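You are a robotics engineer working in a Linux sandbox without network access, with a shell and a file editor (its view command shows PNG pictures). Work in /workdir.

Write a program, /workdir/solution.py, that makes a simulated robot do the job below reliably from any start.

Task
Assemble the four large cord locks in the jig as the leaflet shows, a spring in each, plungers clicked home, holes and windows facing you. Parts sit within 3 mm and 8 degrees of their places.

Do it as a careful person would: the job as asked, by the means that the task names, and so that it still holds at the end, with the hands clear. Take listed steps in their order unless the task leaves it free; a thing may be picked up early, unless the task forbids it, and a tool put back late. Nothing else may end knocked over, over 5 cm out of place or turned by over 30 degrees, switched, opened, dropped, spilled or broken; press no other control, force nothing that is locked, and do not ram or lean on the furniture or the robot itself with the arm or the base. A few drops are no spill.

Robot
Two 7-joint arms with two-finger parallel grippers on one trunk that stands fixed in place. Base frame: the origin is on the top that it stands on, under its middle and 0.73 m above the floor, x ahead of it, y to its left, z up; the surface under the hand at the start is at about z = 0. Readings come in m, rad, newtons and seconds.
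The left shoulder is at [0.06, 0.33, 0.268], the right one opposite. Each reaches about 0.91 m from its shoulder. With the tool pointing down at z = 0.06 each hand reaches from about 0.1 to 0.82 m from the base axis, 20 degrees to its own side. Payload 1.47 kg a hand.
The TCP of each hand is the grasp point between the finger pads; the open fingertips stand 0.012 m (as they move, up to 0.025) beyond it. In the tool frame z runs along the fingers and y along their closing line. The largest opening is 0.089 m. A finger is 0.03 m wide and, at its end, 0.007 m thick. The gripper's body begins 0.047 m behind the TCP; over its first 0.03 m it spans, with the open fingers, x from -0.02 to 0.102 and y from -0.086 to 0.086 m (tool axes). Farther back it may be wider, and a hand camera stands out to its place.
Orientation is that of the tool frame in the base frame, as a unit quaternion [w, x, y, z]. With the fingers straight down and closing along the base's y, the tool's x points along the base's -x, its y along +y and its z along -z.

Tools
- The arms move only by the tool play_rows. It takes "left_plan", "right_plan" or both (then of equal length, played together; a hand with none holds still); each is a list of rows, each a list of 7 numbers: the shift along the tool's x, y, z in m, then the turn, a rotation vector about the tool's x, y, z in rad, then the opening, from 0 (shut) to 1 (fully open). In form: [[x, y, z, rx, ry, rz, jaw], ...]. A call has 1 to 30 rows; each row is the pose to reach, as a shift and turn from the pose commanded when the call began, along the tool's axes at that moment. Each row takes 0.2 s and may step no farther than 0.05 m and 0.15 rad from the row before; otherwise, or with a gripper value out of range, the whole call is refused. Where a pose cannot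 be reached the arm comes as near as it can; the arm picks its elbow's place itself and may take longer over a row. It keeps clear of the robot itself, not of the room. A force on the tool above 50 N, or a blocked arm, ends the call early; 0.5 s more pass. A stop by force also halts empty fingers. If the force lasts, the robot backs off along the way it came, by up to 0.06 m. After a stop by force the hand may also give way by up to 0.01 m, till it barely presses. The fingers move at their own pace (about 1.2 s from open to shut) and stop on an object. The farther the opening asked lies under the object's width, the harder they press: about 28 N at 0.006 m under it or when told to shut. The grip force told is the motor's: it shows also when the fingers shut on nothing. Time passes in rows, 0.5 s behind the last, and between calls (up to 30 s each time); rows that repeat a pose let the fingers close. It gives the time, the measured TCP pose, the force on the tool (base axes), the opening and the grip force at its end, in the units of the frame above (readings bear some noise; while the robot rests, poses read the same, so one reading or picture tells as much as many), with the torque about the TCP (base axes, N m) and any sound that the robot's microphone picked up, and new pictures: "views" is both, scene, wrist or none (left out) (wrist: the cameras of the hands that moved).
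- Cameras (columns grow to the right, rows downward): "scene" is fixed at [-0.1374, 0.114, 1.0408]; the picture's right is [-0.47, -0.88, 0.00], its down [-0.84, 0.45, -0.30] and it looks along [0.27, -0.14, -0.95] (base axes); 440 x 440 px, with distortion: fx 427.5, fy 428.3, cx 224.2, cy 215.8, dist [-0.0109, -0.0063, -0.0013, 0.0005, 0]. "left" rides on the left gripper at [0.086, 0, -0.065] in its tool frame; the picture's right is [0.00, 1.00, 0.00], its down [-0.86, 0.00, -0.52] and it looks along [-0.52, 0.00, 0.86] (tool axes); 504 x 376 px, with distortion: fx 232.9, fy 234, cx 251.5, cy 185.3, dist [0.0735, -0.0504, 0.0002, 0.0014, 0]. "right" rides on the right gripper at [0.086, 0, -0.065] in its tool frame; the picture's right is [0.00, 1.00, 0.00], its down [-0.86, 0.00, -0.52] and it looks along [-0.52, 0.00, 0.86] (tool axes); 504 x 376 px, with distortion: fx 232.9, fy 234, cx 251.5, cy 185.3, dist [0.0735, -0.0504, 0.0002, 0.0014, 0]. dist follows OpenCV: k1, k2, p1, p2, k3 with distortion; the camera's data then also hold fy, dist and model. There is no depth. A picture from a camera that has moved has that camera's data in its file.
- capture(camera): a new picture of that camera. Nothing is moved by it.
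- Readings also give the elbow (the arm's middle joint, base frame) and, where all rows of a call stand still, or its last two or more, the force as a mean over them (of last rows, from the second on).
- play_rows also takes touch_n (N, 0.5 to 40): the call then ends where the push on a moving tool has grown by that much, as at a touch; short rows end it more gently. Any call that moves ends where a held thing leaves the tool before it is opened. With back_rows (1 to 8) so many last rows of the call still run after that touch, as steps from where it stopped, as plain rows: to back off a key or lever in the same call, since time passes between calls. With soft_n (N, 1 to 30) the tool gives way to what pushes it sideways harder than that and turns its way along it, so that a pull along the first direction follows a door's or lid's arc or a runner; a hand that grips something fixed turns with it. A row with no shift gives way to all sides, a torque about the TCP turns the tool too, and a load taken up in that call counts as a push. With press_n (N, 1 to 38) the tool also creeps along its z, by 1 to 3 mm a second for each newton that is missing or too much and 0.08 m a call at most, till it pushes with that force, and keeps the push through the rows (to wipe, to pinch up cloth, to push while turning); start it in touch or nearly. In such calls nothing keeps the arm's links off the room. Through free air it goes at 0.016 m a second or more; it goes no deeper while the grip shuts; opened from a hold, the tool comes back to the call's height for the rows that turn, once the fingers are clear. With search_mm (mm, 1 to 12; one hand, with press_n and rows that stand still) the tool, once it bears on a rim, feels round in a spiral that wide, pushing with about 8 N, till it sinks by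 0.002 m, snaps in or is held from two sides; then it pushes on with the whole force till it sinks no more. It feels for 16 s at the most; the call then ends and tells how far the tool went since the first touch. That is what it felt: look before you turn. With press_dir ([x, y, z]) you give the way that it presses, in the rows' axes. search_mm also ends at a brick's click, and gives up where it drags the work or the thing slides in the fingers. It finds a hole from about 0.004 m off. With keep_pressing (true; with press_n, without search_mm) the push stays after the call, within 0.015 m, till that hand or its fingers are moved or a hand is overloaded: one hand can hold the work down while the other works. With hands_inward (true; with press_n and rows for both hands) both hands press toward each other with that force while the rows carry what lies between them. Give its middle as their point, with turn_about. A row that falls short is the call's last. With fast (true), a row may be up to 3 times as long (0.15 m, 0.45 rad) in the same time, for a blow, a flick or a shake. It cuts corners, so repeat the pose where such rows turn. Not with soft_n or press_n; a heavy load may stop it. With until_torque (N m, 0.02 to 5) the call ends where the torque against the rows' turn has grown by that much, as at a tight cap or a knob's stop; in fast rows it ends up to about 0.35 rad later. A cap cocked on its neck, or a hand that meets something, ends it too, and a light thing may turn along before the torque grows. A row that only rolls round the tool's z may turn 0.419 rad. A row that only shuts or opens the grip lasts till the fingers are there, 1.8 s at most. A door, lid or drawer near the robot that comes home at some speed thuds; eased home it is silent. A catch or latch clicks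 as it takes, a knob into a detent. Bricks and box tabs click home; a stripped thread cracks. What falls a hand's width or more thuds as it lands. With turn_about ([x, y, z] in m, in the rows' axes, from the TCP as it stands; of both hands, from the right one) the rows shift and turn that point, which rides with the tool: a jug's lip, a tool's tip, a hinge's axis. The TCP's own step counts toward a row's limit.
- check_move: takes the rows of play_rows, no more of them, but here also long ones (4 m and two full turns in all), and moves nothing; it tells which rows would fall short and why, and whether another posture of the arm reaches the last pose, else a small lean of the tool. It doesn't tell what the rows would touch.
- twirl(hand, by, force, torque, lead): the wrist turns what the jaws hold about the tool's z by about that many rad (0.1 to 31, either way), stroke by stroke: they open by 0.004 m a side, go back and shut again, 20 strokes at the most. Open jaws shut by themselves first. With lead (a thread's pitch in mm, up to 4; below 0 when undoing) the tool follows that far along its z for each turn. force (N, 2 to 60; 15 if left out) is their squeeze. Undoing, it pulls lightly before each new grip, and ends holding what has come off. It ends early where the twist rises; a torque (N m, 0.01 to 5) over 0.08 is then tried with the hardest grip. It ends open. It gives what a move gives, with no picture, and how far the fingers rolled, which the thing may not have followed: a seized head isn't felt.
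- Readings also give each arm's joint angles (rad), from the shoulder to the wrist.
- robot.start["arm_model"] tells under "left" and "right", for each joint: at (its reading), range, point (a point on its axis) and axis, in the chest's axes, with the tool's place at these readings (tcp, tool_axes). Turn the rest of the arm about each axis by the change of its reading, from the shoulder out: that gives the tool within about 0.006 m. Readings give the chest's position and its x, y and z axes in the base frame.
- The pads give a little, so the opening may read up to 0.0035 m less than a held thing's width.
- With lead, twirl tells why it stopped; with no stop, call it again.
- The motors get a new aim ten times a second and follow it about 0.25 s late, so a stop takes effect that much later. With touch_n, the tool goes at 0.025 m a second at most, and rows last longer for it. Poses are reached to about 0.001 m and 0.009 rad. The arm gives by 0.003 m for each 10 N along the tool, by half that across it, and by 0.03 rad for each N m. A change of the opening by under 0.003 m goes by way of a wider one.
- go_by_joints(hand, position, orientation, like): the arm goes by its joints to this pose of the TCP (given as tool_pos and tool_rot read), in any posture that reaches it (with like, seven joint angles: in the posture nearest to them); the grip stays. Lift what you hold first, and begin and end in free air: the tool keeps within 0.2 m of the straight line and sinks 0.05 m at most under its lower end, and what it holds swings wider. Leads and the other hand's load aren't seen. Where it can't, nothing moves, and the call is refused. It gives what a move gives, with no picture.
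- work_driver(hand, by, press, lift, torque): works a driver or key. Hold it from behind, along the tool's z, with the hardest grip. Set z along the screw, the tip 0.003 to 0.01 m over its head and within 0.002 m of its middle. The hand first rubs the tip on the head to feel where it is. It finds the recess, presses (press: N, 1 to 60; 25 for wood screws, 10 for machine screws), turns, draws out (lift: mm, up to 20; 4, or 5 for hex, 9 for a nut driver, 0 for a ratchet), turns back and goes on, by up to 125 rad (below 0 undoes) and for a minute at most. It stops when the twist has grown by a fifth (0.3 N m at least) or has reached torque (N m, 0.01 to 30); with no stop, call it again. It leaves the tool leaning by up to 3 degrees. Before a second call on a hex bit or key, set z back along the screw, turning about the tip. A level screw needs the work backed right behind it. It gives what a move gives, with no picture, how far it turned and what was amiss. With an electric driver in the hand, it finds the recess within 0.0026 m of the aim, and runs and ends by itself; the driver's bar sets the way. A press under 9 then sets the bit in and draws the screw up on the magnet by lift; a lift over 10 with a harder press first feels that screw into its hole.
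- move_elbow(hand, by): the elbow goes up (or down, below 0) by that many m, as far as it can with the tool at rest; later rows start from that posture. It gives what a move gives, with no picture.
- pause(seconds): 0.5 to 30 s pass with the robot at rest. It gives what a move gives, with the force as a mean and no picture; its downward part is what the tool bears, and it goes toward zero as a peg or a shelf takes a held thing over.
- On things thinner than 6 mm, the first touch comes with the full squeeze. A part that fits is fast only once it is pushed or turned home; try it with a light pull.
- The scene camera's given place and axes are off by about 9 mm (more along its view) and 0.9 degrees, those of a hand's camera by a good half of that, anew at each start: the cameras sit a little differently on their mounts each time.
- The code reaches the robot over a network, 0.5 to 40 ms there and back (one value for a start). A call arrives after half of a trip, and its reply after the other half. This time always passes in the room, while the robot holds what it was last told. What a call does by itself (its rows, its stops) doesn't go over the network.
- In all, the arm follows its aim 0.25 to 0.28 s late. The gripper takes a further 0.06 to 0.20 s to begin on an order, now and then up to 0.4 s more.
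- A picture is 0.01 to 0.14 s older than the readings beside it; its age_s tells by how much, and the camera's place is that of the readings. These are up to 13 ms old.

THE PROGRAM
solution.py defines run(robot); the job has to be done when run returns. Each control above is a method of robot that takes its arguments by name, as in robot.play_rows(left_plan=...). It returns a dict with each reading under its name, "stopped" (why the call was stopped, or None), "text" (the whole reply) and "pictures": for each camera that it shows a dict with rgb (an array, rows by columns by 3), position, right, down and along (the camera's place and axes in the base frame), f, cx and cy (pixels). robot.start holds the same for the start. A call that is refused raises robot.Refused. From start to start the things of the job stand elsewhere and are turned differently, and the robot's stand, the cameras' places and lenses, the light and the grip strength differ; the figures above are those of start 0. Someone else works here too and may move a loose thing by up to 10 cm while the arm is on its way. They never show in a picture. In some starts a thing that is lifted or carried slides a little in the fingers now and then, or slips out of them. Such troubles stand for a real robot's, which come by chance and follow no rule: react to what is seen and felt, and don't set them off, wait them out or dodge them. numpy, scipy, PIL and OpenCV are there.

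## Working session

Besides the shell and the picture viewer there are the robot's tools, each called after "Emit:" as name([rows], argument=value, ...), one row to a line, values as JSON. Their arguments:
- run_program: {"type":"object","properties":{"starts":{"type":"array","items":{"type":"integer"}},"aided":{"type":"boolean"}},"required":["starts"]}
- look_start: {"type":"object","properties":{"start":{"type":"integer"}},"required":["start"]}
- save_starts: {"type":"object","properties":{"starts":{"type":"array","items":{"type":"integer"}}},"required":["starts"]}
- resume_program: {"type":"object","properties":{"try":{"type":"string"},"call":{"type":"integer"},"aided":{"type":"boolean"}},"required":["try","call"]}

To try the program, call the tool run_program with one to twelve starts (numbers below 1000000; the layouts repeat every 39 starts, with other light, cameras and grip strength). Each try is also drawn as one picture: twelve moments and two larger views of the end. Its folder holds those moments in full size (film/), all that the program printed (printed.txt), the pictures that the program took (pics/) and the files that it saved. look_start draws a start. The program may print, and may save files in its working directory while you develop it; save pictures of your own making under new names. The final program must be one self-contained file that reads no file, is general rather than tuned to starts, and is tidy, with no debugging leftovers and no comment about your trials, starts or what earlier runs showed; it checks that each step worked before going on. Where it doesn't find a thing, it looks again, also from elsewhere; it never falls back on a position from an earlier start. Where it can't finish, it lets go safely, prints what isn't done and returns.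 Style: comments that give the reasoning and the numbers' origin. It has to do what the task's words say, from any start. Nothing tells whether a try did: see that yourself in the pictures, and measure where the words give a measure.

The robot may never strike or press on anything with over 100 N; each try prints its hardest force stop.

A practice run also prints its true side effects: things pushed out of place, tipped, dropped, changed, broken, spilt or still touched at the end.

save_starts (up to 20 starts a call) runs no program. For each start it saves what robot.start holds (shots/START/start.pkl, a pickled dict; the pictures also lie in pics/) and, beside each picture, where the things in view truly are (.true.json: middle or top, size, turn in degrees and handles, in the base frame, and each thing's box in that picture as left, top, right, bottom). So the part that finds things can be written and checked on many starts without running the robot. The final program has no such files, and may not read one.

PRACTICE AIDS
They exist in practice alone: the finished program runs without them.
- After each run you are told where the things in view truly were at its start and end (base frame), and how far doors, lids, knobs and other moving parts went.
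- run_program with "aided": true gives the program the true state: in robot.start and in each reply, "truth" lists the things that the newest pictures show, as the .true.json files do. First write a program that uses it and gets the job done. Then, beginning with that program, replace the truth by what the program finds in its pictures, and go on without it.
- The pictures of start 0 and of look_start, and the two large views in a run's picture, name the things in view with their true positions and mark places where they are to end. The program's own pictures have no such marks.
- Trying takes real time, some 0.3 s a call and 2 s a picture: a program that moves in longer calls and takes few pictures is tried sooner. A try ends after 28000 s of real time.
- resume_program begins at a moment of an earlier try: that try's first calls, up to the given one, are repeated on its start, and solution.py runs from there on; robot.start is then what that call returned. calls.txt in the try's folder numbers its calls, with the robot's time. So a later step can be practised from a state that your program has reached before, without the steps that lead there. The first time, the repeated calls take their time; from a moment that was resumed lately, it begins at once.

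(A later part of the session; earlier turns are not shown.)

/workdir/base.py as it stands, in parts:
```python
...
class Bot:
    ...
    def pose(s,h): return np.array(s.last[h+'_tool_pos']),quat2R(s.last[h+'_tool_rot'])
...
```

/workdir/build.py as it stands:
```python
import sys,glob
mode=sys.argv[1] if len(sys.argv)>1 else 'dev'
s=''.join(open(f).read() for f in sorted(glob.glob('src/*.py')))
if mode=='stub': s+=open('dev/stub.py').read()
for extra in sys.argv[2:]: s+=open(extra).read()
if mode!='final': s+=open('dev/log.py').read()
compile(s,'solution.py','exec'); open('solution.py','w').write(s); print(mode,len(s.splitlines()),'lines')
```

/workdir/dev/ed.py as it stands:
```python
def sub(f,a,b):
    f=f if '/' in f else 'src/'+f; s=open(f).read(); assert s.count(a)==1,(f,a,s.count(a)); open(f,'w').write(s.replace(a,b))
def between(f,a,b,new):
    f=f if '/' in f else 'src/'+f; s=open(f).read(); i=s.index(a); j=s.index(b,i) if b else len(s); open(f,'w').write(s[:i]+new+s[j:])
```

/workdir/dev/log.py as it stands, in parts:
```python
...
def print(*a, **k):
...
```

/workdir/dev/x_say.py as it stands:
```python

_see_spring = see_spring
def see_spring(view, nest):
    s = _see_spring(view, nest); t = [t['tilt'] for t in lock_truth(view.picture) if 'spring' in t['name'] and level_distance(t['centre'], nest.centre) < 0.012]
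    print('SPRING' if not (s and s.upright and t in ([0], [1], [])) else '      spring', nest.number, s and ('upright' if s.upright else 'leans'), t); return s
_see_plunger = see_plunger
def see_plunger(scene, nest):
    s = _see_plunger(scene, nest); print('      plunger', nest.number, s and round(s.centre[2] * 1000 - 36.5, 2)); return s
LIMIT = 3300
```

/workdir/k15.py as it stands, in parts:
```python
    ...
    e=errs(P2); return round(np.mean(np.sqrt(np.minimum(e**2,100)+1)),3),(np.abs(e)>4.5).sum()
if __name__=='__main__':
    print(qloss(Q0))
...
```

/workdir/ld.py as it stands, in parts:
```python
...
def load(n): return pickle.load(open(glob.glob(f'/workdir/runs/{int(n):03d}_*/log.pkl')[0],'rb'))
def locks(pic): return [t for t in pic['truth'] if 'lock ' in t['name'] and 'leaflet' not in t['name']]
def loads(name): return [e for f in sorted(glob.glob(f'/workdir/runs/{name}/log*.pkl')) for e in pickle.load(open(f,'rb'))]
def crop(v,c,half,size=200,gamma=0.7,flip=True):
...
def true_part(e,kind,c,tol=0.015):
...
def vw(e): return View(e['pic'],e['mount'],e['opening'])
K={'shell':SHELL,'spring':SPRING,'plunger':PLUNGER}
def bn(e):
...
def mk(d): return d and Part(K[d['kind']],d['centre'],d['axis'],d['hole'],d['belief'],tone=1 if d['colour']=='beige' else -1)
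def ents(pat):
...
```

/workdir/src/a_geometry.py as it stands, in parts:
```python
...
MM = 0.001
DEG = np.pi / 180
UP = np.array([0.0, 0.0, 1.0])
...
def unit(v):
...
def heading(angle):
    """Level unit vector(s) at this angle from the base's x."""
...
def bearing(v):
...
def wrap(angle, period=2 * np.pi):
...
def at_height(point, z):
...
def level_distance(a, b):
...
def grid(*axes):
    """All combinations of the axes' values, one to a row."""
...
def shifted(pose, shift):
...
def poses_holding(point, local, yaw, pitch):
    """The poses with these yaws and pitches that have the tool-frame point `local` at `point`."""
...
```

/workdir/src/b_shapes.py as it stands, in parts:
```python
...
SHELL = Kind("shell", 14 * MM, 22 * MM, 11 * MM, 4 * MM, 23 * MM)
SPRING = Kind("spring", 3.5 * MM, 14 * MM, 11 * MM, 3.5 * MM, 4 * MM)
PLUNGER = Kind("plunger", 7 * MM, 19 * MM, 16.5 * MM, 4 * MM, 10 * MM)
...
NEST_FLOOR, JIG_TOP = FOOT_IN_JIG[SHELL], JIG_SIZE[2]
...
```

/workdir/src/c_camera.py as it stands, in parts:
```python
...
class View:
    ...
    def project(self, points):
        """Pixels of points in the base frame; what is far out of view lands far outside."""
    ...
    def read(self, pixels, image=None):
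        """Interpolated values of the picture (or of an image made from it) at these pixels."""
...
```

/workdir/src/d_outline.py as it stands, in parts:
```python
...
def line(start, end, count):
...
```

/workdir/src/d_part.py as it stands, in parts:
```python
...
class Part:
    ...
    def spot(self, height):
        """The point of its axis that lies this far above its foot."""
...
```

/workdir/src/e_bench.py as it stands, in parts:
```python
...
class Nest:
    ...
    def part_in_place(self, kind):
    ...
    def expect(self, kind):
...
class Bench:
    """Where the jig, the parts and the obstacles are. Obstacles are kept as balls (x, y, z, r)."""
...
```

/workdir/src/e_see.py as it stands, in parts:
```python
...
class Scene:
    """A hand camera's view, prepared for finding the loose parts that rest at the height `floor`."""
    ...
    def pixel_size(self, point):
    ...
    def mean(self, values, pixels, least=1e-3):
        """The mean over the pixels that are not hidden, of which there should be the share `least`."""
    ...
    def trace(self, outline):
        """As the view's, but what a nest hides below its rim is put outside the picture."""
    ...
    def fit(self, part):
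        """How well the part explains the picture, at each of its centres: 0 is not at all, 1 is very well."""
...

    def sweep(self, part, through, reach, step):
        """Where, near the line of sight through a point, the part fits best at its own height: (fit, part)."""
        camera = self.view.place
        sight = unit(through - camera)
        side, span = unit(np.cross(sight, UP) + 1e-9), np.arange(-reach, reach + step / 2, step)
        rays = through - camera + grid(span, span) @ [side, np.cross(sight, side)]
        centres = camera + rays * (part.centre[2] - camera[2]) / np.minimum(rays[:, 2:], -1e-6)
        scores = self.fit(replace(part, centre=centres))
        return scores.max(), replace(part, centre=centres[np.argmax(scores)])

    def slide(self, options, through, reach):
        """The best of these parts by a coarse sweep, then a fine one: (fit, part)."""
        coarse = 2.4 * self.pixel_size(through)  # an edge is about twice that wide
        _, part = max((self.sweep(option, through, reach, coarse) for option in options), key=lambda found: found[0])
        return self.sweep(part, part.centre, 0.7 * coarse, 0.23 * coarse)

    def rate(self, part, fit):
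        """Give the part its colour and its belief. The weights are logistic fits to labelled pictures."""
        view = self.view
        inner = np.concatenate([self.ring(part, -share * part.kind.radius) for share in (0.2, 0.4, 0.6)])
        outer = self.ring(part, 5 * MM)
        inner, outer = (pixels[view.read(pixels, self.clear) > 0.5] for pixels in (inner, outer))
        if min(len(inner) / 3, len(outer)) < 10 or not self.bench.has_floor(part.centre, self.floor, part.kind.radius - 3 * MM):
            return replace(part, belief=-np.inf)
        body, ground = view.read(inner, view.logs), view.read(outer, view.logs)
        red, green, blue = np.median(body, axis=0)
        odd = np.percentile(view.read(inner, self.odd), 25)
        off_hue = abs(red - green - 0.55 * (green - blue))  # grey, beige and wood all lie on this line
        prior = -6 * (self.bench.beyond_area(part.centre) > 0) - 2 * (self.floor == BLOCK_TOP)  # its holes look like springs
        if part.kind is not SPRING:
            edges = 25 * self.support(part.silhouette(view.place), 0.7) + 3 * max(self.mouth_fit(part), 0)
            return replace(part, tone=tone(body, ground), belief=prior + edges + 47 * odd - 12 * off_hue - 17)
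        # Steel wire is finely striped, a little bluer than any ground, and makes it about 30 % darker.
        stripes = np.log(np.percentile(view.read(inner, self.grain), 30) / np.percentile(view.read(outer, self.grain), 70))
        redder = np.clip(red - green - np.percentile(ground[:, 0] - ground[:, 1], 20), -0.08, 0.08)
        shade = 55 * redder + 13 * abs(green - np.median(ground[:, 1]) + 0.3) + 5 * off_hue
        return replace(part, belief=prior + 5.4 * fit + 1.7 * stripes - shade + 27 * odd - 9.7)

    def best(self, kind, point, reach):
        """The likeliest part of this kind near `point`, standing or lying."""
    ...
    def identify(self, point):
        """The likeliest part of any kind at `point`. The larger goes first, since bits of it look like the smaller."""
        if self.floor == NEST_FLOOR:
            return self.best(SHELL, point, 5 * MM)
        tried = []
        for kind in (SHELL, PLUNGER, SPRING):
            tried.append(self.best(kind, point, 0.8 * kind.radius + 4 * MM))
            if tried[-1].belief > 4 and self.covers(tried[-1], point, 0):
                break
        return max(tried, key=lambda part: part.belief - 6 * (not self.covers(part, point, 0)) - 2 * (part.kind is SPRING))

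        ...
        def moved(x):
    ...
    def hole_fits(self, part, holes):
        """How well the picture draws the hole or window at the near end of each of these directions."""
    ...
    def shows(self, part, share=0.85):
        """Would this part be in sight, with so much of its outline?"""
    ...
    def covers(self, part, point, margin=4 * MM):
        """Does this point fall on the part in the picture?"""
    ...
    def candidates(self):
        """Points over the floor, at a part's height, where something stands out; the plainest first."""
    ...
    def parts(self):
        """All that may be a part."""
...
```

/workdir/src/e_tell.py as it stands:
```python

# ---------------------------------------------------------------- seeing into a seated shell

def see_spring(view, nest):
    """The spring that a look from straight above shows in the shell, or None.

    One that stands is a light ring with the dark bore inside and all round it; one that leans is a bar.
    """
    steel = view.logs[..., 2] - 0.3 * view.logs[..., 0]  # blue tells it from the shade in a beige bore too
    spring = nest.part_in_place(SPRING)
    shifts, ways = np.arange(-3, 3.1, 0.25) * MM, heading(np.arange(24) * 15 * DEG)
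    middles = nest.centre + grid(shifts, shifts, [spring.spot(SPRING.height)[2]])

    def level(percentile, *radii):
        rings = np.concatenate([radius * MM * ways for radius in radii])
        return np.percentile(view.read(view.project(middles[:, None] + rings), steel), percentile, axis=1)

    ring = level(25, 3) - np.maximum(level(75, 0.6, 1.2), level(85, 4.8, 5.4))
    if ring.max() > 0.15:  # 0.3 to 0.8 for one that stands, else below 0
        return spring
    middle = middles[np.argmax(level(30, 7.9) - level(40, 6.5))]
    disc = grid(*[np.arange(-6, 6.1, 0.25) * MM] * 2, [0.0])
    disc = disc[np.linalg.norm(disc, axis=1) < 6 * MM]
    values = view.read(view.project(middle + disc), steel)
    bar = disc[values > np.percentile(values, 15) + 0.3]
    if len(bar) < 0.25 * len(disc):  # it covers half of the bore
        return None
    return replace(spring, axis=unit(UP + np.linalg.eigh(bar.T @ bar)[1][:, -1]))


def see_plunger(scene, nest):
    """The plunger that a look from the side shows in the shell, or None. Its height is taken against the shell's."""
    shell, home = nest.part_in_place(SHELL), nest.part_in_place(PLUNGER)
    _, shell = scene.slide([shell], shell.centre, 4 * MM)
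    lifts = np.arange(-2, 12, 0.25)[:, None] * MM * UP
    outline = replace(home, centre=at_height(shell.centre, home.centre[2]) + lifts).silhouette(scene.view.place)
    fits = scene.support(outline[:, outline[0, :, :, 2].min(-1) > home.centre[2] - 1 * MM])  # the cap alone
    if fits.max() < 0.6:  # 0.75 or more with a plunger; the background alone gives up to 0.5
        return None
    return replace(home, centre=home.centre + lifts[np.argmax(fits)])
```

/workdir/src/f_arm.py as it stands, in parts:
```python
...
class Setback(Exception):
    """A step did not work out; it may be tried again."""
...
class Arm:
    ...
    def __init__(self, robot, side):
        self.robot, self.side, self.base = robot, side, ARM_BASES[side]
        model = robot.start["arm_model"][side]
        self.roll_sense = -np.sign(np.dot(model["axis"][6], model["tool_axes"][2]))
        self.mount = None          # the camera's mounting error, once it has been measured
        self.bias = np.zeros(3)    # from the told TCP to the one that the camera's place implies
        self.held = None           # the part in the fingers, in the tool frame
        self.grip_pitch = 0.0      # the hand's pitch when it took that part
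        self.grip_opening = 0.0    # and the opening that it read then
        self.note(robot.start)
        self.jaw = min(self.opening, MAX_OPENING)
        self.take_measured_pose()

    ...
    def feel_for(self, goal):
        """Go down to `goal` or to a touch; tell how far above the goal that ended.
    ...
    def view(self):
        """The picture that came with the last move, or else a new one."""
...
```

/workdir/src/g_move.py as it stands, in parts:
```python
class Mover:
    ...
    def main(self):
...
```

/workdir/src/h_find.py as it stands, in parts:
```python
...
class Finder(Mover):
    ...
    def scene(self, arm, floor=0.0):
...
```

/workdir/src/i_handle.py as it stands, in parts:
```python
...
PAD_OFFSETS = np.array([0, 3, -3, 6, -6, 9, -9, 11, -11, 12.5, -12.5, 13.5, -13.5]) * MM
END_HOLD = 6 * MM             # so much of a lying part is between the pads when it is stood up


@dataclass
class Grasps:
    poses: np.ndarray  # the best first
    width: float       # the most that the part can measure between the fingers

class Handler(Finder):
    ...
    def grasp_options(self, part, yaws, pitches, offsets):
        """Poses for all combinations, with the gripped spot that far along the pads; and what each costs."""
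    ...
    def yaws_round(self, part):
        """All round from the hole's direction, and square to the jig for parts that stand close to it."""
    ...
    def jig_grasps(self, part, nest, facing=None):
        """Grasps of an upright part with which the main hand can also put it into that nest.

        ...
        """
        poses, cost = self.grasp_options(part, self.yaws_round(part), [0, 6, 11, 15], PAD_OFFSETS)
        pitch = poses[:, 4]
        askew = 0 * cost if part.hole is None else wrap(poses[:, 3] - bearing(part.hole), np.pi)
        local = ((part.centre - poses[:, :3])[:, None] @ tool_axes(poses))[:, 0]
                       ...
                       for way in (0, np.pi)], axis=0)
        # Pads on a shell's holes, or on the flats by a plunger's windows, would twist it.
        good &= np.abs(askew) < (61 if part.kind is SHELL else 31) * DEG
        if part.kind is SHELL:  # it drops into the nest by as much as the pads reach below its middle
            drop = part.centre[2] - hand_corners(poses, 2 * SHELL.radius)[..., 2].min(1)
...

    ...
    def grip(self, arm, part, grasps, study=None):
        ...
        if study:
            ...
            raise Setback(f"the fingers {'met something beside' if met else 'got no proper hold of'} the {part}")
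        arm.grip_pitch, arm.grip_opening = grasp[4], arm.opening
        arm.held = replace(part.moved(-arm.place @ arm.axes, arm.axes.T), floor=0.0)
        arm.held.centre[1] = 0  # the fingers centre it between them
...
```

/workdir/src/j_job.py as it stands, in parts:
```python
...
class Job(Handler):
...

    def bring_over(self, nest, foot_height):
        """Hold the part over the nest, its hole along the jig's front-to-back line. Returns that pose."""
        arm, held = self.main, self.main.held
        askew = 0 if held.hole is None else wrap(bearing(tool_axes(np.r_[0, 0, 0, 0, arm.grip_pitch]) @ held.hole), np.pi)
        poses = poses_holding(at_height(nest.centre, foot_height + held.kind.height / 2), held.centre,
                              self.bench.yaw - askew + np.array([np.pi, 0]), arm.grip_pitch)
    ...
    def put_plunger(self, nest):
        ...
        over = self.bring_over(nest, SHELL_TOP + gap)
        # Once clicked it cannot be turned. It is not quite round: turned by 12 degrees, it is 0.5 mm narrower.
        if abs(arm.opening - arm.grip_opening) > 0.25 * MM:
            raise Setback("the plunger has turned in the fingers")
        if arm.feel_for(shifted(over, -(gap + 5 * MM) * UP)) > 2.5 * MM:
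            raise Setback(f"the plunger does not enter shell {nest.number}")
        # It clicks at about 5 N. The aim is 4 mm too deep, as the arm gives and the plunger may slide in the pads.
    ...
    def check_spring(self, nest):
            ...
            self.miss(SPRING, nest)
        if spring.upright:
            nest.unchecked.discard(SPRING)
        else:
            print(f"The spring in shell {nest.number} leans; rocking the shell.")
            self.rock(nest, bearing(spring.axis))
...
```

View /workdir/v/a.png

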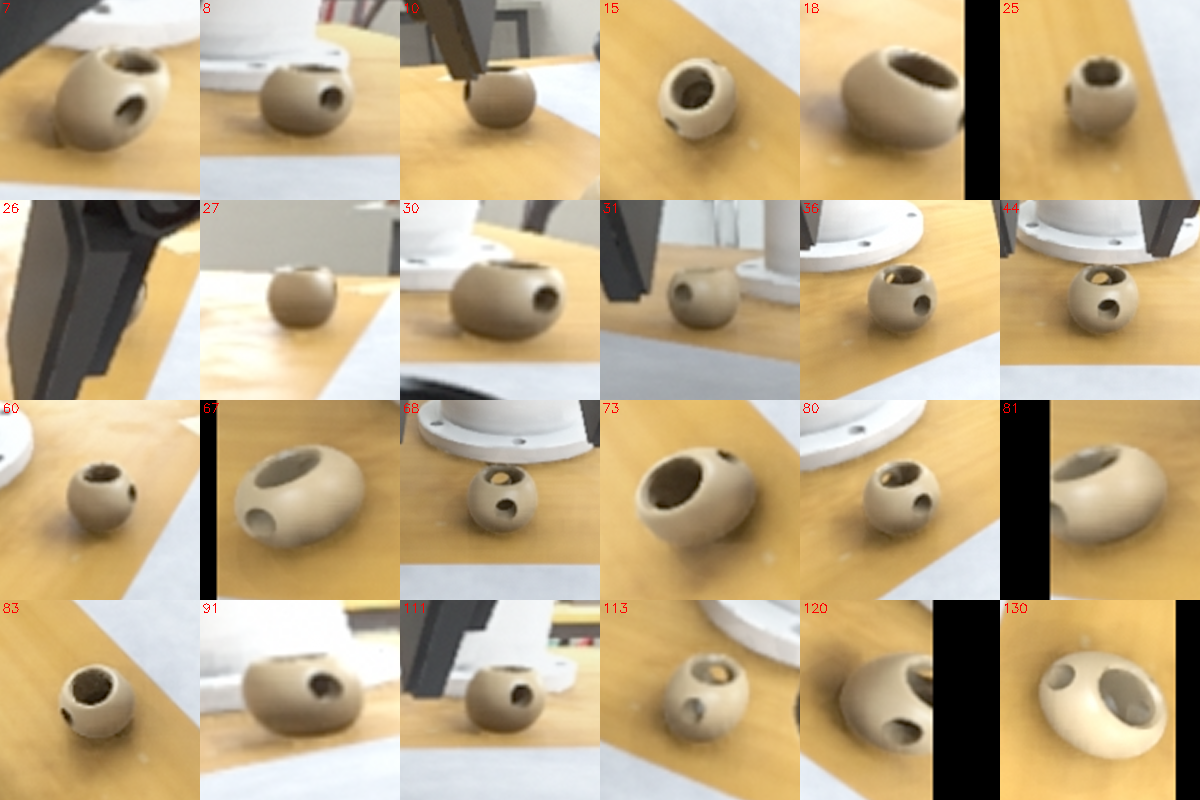

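```bash
cd /workdir && cat > m6.py <<'EOF'
from ld import *
c=np.array([0.175,0.318,0.011])
for r,i,e in ents('027_start119'):
    if i not in (15,36,44,60,67,68,113,130): continue
    v=vw(e); b=bn(e)
    for n in b.nests: n.parts={}
    sc=Scene(v,b)
    pts=[e['part']['centre']] if e['tag'].endswith('go_close') else [x for x in sc.candidates() if sc.covers(Part(SHELL,c),x)]
    print(i,e['tag'][-9:], e['part'] and e['part']['kind'])
    for p in pts:
        print('   pt',(p*1000).round(),[(k.name[:2],(q.centre[:2]*1000).round().tolist(),round(q.belief,1),bool(sc.covers(q,p,0))) for k in (SHELL,PLUNGER,SPRING) for q in [sc.best(k,p,0.8*k.radius+4*MM)]])
    print('   parts',[(str(q),(q.centre[:2]*1000).round().tolist(),round(q.belief,1)) for q in sc.parts() if level_distance(q.centre,c)<0.03])
EOF
python m6.py | sed 's/np.float..//g'; grep -n "#15 \|#36 \|#44 \|#67 \|#68 " -A3 runs/027_start119/trace.txt | grep -v "do/att" | cut -c1-200
```

```text
15 where_new shell
   pt [176. 324.   7.] [('sh', [175.0, 320.0], (7.0), True), ('pl', [176.0, 322.0], (10.0), True), ('sp', [176.0, 322.0], (-13.2), True)]
   parts [('beige shell', [175.0, 320.0], (7.0))]
36 /go_close shell
   pt [175. 320.  11.] [('sh', [169.0, 323.0], (1.1), True), ('pl', [170.0, 328.0], (1.7), True), ('sp', [175.0, 329.0], (0.5), False)]
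   parts [('beige shell', [169.0, 323.0], (1.2)), ('beige plunger', [190.0, 308.0], (1.7))]
44 /go_close plunger
   pt [190. 308.   7.] [('sh', [170.0, 320.0], (2.8), False), ('pl', [179.0, 303.0], (-2.7), True), ('sp', [183.0, 310.0], (-7.1), True)]
   parts [('beige shell', [174.0, 319.0], (4.9))]
60 where_new spring
   pt [164. 343.   7.] [('sh', [175.0, 320.0], (-0.0), True), ('pl', [172.0, 336.0], (0.9), True), ('sp', [161.0, 349.0], (-9.9), True)]
   pt [182. 334.   7.] [('sh', [175.0, 320.0], (0.3), True), ('pl', [172.0, 336.0], (0.6), True), ('sp', [182.0, 337.0], (2.2), True)]
   pt [180. 302.   7.] [('sh', [175.0, 320.0], (0.4), False), ('pl', [180.0, 306.0], (3.4), True), ('sp', [180.0, 308.0], (-8.7), True)]
   parts [('beige plunger', [180.0, 306.0], (3.4)), ('beige plunger', [172.0, 336.0], (0.9))]
67 where_new spring
   pt [180. 302.   7.] [('sh', [172.0, 315.0], (5.6), True), ('pl', [171.0, 311.0], (-6.4), False), ('sp', [178.0, 305.0], (-3.0), True)]
   pt [152. 296.   7.] [('sh', [172.0, 316.0], (6.1), True), ('pl', [162.0, 308.0], (-0.4), False), ('sp', [151.0, 292.0], (-2.6), True)]
   pt [177. 329.   7.] [('sh', [172.0, 316.0], (6.8), True), ('pl', [168.0, 317.0], (-0.4), False), ('sp', [182.0, 326.0], (-8.1), False)]
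   parts [('beige shell', [172.0, 315.0], (5.6))]
68 /go_close shell
   pt [172. 315.  11.] [('sh', [170.0, 319.0], (2.5), True), ('pl', [168.0, 319.0], (3.6), True), ('sp', [144.0, 321.0], (-6.0), False)]
   parts [('beige shell', [174.0, 319.0], (4.7))]
113 where_new spring
   pt [144. 318.   7.] [('sh', [171.0, 319.0], (4.3), True), ('pl', [167.0, 324.0], (-4.1), True), ('sp', [142.0, 313.0], (-6.7), False)]
   pt [177. 329.   7.] [('sh', [171.0, 319.0], (4.4), True), ('pl', [166.0, 324.0], (-4.2), True), ('sp', [185.0, 338.0], (-14.4), False)]
   pt [190. 314.   7.] [('sh', [171.0, 319.0], (4.4), False), ('pl', [184.0, 313.0], (-3.1), True), ('sp', [173.0, 317.0], (-4.3), False)]
   parts [('beige shell', [171.0, 319.0], (4.3))]
130 where_new spring
   pt [181. 317.   7.] [('sh', [175.0, 319.0], (9.4), True), ('pl', [173.0, 317.0], (-3.1), True), ('sp', [184.0, 316.0], (-4.5), False)]
   pt [180. 312.   7.] [('sh', [174.0, 319.0], (8.2), True), ('pl', [173.0, 318.0], (-3.8), False), ('sp', [184.0, 316.0], (-4.5), False)]
   pt [158. 313.   7.] [('sh', [174.0, 319.0], (8.0), True), ('pl', [173.0, 317.0], (-3.6), False), ('sp', [165.0, 310.0], (-8.5), False)]
   pt [157. 305.   7.] [('sh', [174.0, 319.0], (9.2), True), ('pl', [169.0, 316.0], (-4.0), True), ('sp', [159.0, 307.0], (-3.1), False)]
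   parts [('beige shell', [175.0, 319.0], (9.4))]
61:     #15 shell [0.159, 0.199, 0.011] y25 t0 
62-       update_map blpl10 bepl4 stsp10 besh52 blpl13 stsp12 bepl11 bepl10 stsp11 stsp4 besh7 blsh10
--
158:     #36 shell [0.175, 0.318, 0.011] y-87 t0 
159-       update_map bepl-4 blpl11 stsp11 blpl14 stsp14 stsp6 stsp-3 stsp-3 bepl15 bepl13 stsp14 blpl-4 besh10 bepl3
160-       add seen beige plunger [170.3 328.4   9.5] b1.7 -> beige plunger [162.4 328.2   7. ] b1.7 axis[ 0.64 -0.77 -0.  ] hs0.00 es-0.99
--
200:     #44 shell [0.175, 0.318, 0.011] y-87 t0 
201-       update_map blpl-4 bepl-1 stsp-2 stsp1 stsp50 bepl53 bepl50 bepl0 blpl50 stsp-2 stsp50 stsp50 blpl50 besh5
202-       add seen beige plunger [178.7 303.1   9.5] b-2.7 -> beige plunger [180.2 304.    7. ] b-2.7 axis[-0.98 -0.17 -0.  ] hs0.00 es-0.29
--
286:     #67  
287-       update_map blpl0 blpl15 stsp-3 stsp-4 stsp-2 blpl-2 stsp6 blpl-2 bepl-2 bepl14 bepl14 stsp12 stsp-3 stsp-4 blpl11 stsp12 stsp13 besh6
--
291:     #68 shell [0.175, 0.318, 0.011] y-87 t0 
292-       update_map blpl0 blpl15 stsp-3 stsp-4 stsp-2 blpl-2 stsp6 blpl-2 bepl14 bepl14 stsp12 stsp-3 stsp-4 blpl11 stsp12 stsp13 besh7 bepl-3
293-       add seen beige plunger [168.1 318.9   9.5] b3.6 -> beige plunger [168.6 319.    9.5] b50.0 y-72.1 hs0.21 es0.37
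```

```bash
cd /workdir && cat > m7.py <<'EOF'
from ld import *
def slide2(self, options, through, reach, keep=3):
    coarse = 2.4 * self.pixel_size(through); camera=self.view.place; C=[]
    for part in options:
        sight = unit(through - camera)
        side, span = unit(np.cross(sight, UP) + 1e-9), np.arange(-reach, reach + coarse / 2, coarse)
        rays = through - camera + grid(span, span) @ [side, np.cross(sight, side)]
        centres = camera + rays * (part.centre[2] - camera[2]) / np.minimum(rays[:, 2:], -1e-6)
        scores = self.fit(replace(part, centre=centres))
        C+=[(scores[k],replace(part,centre=centres[k])) for k in np.argsort(-scores)[:keep]]
    C.sort(key=lambda c:-c[0])
    return max((self.sweep(p, p.centre, 0.7 * coarse, 0.23 * coarse) for _,p in C[:keep]),key=lambda c:c[0])
slide1=Scene.slide
def one(run):
    out=[]; rng=np.random.default_rng(1)
    for r,i,e in ents(run):
        if e['held'] or not e['tag'].endswith(('go_close','where_new')) or (i%2 and 'new' in e['tag']): continue
        v=vw(e); b=bn(e)
        for n in b.nests: n.parts={}
        sc=None
        for t in locks(e['pic']):
            kind=K[t['name'].split()[-1]]; c=np.array(t['centre'])
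            if c[2]>0.012 or t['tilt']>5 or np.linalg.norm(c-v.place)>(0.28 if kind is SHELL else 0.2): continue
            if kind is not SHELL and rng.random()<0.6: continue
            sc=sc or Scene(v,b); c=at_height(c,kind.height/2)
            if not sc.shows(Part(kind,c)): continue
            p=c+np.r_[rng.normal(0,2.5e-3,2),0]; row=dict(run=r,i=i,kind=kind.name,d=np.linalg.norm(c-v.place),c=c)
            for name,f in (('a',slide1),('b',slide2)):
                Scene.slide=f; t0=time.time()
                row[name]=[(q.belief,level_distance(q.centre,c),bool(sc.covers(q,p,0))) for k in (SHELL,PLUNGER,SPRING) for q in [sc.best(k,p,0.8*k.radius+4*MM)]]; row['t'+name]=time.time()-t0
            out.append(row)
    return out
if __name__=='__main__':
    import multiprocessing as mp,time
    cv2.setNumThreads(1)
    runs=[f.split('/')[-2] for f in sorted(glob.glob('runs/02[47]*/')) if glob.glob(f+'log*.pkl')]
    with mp.Pool(2) as p: D=[x for o in p.map(one,runs,chunksize=1) for x in o]
    pickle.dump(D,open('id.pkl','wb')); print(len(D))
EOF
time python m7.py && cat > m8.py <<'EOF'
import pickle,numpy as np
np.set_printoptions(suppress=True,linewidth=200)
D=pickle.load(open('id.pkl','rb')); KS=['shell','plunger','spring']
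for v in 'ab':
  print(v,np.mean([d['t'+v] for d in D]).round(3))
  for k,kind in enumerate(KS):
    A=np.array([d[v] for d in D if d['kind']==kind]); B=np.maximum(A[...,0],-30)
    print(' ',kind,len(A),'own belief',np.percentile(B[:,k],[1,5,25,50]).round(1),'off>4mm',(A[:,k,1]>0.005).mean().round(3),[(KS[j],np.percentile(B[:,j],[90,99,100]).round(1).tolist()) for j in range(3) if j!=k])
    for bonus in (0,3,5):
        S=B-6*(1-A[...,2])+[0,0,-2]; S[:,0]+=bonus*(B[:,0]>0); w=np.argmax(S,1)
        w=np.where((B[:,0]>4)&(A[:,0,2]>0),0,np.where((B[:,1]>4)&(A[:,1,2]>0),np.argmax(S[:,:2],1),w)); print('      bonus',bonus,'wrong',(w!=k).sum(),'wrong & >0',((w!=k)&(B[np.arange(len(w)),w]>0)).sum())
EOF
python m8.py
```

```text
457
a 0.259
  shell 157 own belief [-2.6  0.7  4.8  8. ] off>4mm 0.038 [('plunger', [4.5, 8.5, 10.8]), ('spring', [0.2, 4.4, 7.4])]
      bonus 0 wrong 8 wrong & >0 7
      bonus 3 wrong 5 wrong & >0 4
      bonus 5 wrong 3 wrong & >0 2
  plunger 199 own belief [1.1 2.9 5.7 7.9] off>4mm 0.035 [('shell', [-2.4, -0.5, 0.2]), ('spring', [-0.6, 3.9, 7.2])]
      bonus 0 wrong 0 wrong & >0 0
      bonus 3 wrong 0 wrong & >0 0
      bonus 5 wrong 0 wrong & >0 0
  spring 101 own belief [-3.5  0.7  4.7  6.9] off>4mm 0.03 [('shell', [-8.0, -6.6, -3.2]), ('plunger', [-4.5, 0.5, 3.2])]
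      bonus 0 wrong 5 wrong & >0 2
      bonus 3 wrong 5 wrong & >0 2
      bonus 5 wrong 5 wrong & >0 2
b 0.144
  shell 157 own belief [-2.6  0.7  4.8  8.3] off>4mm 0.032 [('plunger', [4.5, 8.6, 10.8]), ('spring', [0.7, 4.4, 7.4])]
      bonus 0 wrong 6 wrong & >0 6
      bonus 3 wrong 4 wrong & >0 4
      bonus 5 wrong 2 wrong & >0 2
  plunger 199 own belief [1.2 3.1 5.8 8. ] off>4mm 0.01 [('shell', [-2.5, -0.5, 0.1]), ('spring', [-0.8, 3.3, 7.9])]
      bonus 0 wrong 0 wrong & >0 0
      bonus 3 wrong 0 wrong & >0 0
      bonus 5 wrong 0 wrong & >0 0
  spring 101 own belief [-3.5  0.7  4.9  6.9] off>4mm 0.03 [('shell', [-7.9, -5.8, -4.2]), ('plunger', [-4.4, 0.5, 3.2])]
      bonus 0 wrong 5 wrong & >0 2
      bonus 3 wrong 5 wrong & >0 2
      bonus 5 wrong 5 wrong & >0 2
real	2m38.816s
user	4m50.031s
sys	0m15.549s
```

```bash
cd /workdir && cat > m9.py <<'EOF'
from ld import *
R=[]
for pat in ('024*','027*'):
  last={}
  for r,i,e in ents(pat):
    if not e['nest']: continue
    b=Bench(*e['jig']); nest=b.nests[e['nest']-1]
    if 'check_spring' in e['tag'] and e['tag'].endswith('inspect'):
        view=vw(e); steel = view.logs[..., 2] - 0.3 * view.logs[..., 0]; spring = nest.part_in_place(SPRING)
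        shifts, ways = np.arange(-3, 3.1, 0.25) * MM, heading(np.arange(24) * 15 * DEG)
        middles = nest.centre + grid(shifts, shifts, [spring.spot(SPRING.height)[2]])
        def level(percentile, *radii):
            rings = np.concatenate([radius * MM * ways for radius in radii])
            return np.percentile(view.read(view.project(middles[:, None] + rings), steel), percentile, axis=1)
        ring = level(25, 3) - np.maximum(level(75, 0.6, 1.2), level(85, 4.8, 5.4))
        t=true_part(e,'shell',nest.centre)
        if ring.max()>0.15 and t: last[r,nest.number]=middles[np.argmax(ring)]; R.append(np.r_[(nest.centre-t['centre'])[:2],(middles[np.argmax(ring)]-t['centre'])[:2]]*1000)
R=np.array(R); print(len(R),R.mean(0).round(2),R.std(0).round(2),np.percentile(np.hypot(*R[:,:2].T),[50,90,100]).round(1),np.percentile(np.hypot(*R[:,2:].T),[50,90,100]).round(1))
EOF
python m9.py; cat > m10.py <<'EOF'
import re,glob,numpy as np
R=[]
for f in sorted(glob.glob('runs/02[1-9]*/trace.txt')):
    for l in open(f):
        if l.startswith('     #') and 'held' in l and 'plunger' in l:
            g=lambda k:re.findall(k+r' \[([^]]*)\] y\S+ t(\d+) tool\[([^]]*)\]',l)
            a,b=g('plunger'),g('shell')
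            if a and b:
                d=np.array(a[0][0].split(','),float)-np.array(b[0][0].split(','),float)
                if 0.02<d[2]<0.03: R.append(np.hypot(*d[:2])*1000)
print(len(R),np.percentile(R,[50,75,90,97,100]).round(1))
EOF
python m10.py
```

```text
52 [-0.37 -0.06  0.09 -0.03] [1.08 1.05 0.93 0.71] [1.2 2.5 3.2] [1.  1.6 2.3]
79 [1.4 2.  2.4 4.1 4.2]
```

```bash
cd /workdir && cat > /tmp/e.py <<'EOF'
import sys; sys.path.insert(0,'dev')
from ed import *
between('e_see.py','    def sweep(self, part, through, reach, step):','    def rate(self, part, fit):','''    def sweep(self, part, through, reach, step):
        """The three places near the line of sight through a point where the part fits best: (fit, part) of each."""
        camera = self.view.place
        sight = unit(through - camera)
        side, span = unit(np.cross(sight, UP) + 1e-9), np.arange(-reach, reach + step / 2, step)
        rays = through - camera + grid(span, span) @ [side, np.cross(sight, side)]
        centres = camera + rays * (part.centre[2] - camera[2]) / np.minimum(rays[:, 2:], -1e-6)
        scores = self.fit(replace(part, centre=centres))
        return [(scores[i], replace(part, centre=centres[i])) for i in np.argsort(-scores)[:3]]

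    def slide(self, options, through, reach):
        """The best of these parts by a coarse sweep, then fine ones: (fit, part)."""
        coarse = 2.4 * self.pixel_size(through)  # an edge is about twice that wide
        rough = sorted((found for option in options for found in self.sweep(option, through, reach, coarse)),
                       key=lambda found: -found[0])
        return max((self.sweep(part, part.centre, 0.7 * coarse, 0.23 * coarse)[0] for _, part in rough[:3]),
                   key=lambda found: found[0])

''')
sub('e_see.py','''        for kind in (SHELL, PLUNGER, SPRING):
            tried.append(self.best(kind, point, 0.8 * kind.radius + 4 * MM))
            if tried[-1].belief > 4 and self.covers(tried[-1], point, 0):
                break
''','''        for kind, enough in ((SHELL, 0.5), (PLUNGER, 4), (SPRING, 4)):  # no smaller part scores so much as this kind
            tried.append(self.best(kind, point, 0.8 * kind.radius + 4 * MM))
            if tried[-1].belief > enough and self.covers(tried[-1], point, 0):
                return tried[-1]
''')
sub('i_handle.py','''        poses, cost = self.grasp_options(part, self.yaws_round(part), [0, 6, 11, 15], PAD_OFFSETS)
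        pitch = poses[:, 4]
''','''        yaws = bearing(part.hole) + np.r_[CAP_FACETS, CAP_FACETS + np.pi] if part.kind is PLUNGER else self.yaws_round(part)
        poses, cost = self.grasp_options(part, yaws, [0, 6, 11, 15], PAD_OFFSETS)
        pitch = poses[:, 4]
''')
sub('i_handle.py','''        # Pads on a shell's holes, or on the flats by a plunger's windows, would twist it.
        good &= np.abs(askew) < (61 if part.kind is SHELL else 31) * DEG
''','''        good &= np.abs(askew) < 61 * DEG  # pads on a shell's holes would twist it
''')
sub('i_handle.py','''END_HOLD = 6 * MM ''','''END_HOLD = 6 * MM ''')
sub('i_handle.py','''

@dataclass
class Grasps:''','''# A plunger's cap is not quite round: with the hand at these angles to its window it measures 0.4 mm less
# than with the hand along it. Held by a corner between two such facets, it may roll onto one of them.
CAP_FACETS = np.array([12, -12, 36, -36]) * DEG


@dataclass
class Grasps:''')
sub('i_handle.py','''        arm.grip_pitch, arm.grip_opening = grasp[4], arm.opening
''','''        arm.grip_pitch = grasp[4]
''')
sub('f_arm.py','''        self.grip_opening = 0.0    # and the opening that it read then
''','')
sub('e_tell.py','''        return spring
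    middle =''','''        return replace(spring, centre=at_height(middles[np.argmax(ring)], spring.centre[2]))
    middle =''')
sub('e_tell.py','''def see_plunger(scene, nest):''','''def has_turned(scene, plunger):
    """Does a plunger in the fingers show its window plainly elsewhere than it should? It may have slid by 1 mm."""
    turns = np.arange(-90, 90, 2) * DEG
    fits = np.max([scene.hole_fits(replace(plunger, centre=plunger.centre + slide * UP), heading(bearing(plunger.hole) + turns))
                   for slide in (-MM, 0, MM)], axis=0)
    return fits[np.abs(turns) < 9 * DEG].max() < 0.7 * fits.max()  # 0.85 or more if it has not, about 0.55 a facet away


def see_plunger(scene, nest):''')
sub('e_tell.py','seeing into a seated shell','seeing what is in and over a nest')
sub('j_job.py','''    def bring_over(self, nest, foot_height):
        """Hold the part over the nest, its hole along the jig's front-to-back line. Returns that pose."""
        arm, held = self.main, self.main.held
''','''    def bring_over(self, nest, foot_height):
        """Hold the part over the nest, its hole along the jig's front-to-back line. Returns that pose."""
        arm, held = self.main, self.main.held
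        middle = nest.parts.get(SPRING, nest).centre  # a shell has 2 mm of play; its spring shows where it sits
''')
sub('j_job.py','poses = poses_holding(at_height(nest.centre, foot_height + held.kind.height / 2), held.centre,','poses = poses_holding(at_height(middle, foot_height + held.kind.height / 2), held.centre,')
sub('j_job.py','''        # Once clicked it cannot be turned. It is not quite round: turned by 12 degrees, it is 0.5 mm narrower.
        if abs(arm.opening - arm.grip_opening) > 0.25 * MM:
            raise Setback("the plunger has turned in the fingers")
        if arm.feel_for(shifted(over, -(gap + 5 * MM) * UP)) > 2.5 * MM:
''','''        if has_turned(self.scene(arm, NEST_FLOOR), arm.held.moved(arm.place, arm.axes)):  # once clicked, it turns no more
            raise Setback("the plunger has turned in the fingers")
        if arm.feel_for(shifted(over, -(gap + 5 * MM) * UP)) > 2.5 * MM:
            nest.expect(SPRING)
''')
sub('j_job.py','''        if spring.upright:
            nest.unchecked.discard(SPRING)
''','''        if spring.upright:
            nest.parts[SPRING] = spring
            nest.unchecked.discard(SPRING)
''')
EOF
python /tmp/e.py; grep -n "sweep(" src/*.py; cat > m3.py <<'EOF'
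from ld import *
R=[]
for pat in ('024*','027*'):
  for r,i,e in ents(pat):
    if not(e['held'] and e['held']['kind']=='plunger' and e['tag'].endswith('bring_over')): continue
    v=vw(e); held=mk(e['held']); p=held.moved(v.tool_place,v.tool_axes)
    tr=[t for t in locks(e['pic']) if 'plunger' in t['name'] and np.linalg.norm(np.array(t['centre'])-p.centre)<0.006]
    if not tr: continue
    sc=Scene(v,Bench(*e['jig']),NEST_FLOOR); y=(tr[0]['yaw']+90)*DEG
    R.append([has_turned(sc,p),*[has_turned(sc,replace(p,hole=heading(y+k*DEG))) for k in (0,24,-24)]])
    if R[-1][0]: print(r,i,wrap(y-bearing(p.hole),np.pi)/DEG)
print(len(R),np.mean(R,0))
EOF
python m3.py
```

```text
src/e_see.py:101:    def sweep(self, part, through, reach, step):
src/e_see.py:114:        rough = sorted((found for option in options for found in self.sweep(option, through, reach, coarse)),
src/e_see.py:116:        return max((self.sweep(part, part.centre, 0.7 * coarse, 0.23 * coarse)[0] for _, part in rough[:3]),
55 [0.     0.     0.7818 0.8   ]
```

```bash
cd /workdir && python build.py dev dev/x_say.py && python -c "import solution"
```

```text
dev 2167 lines
```

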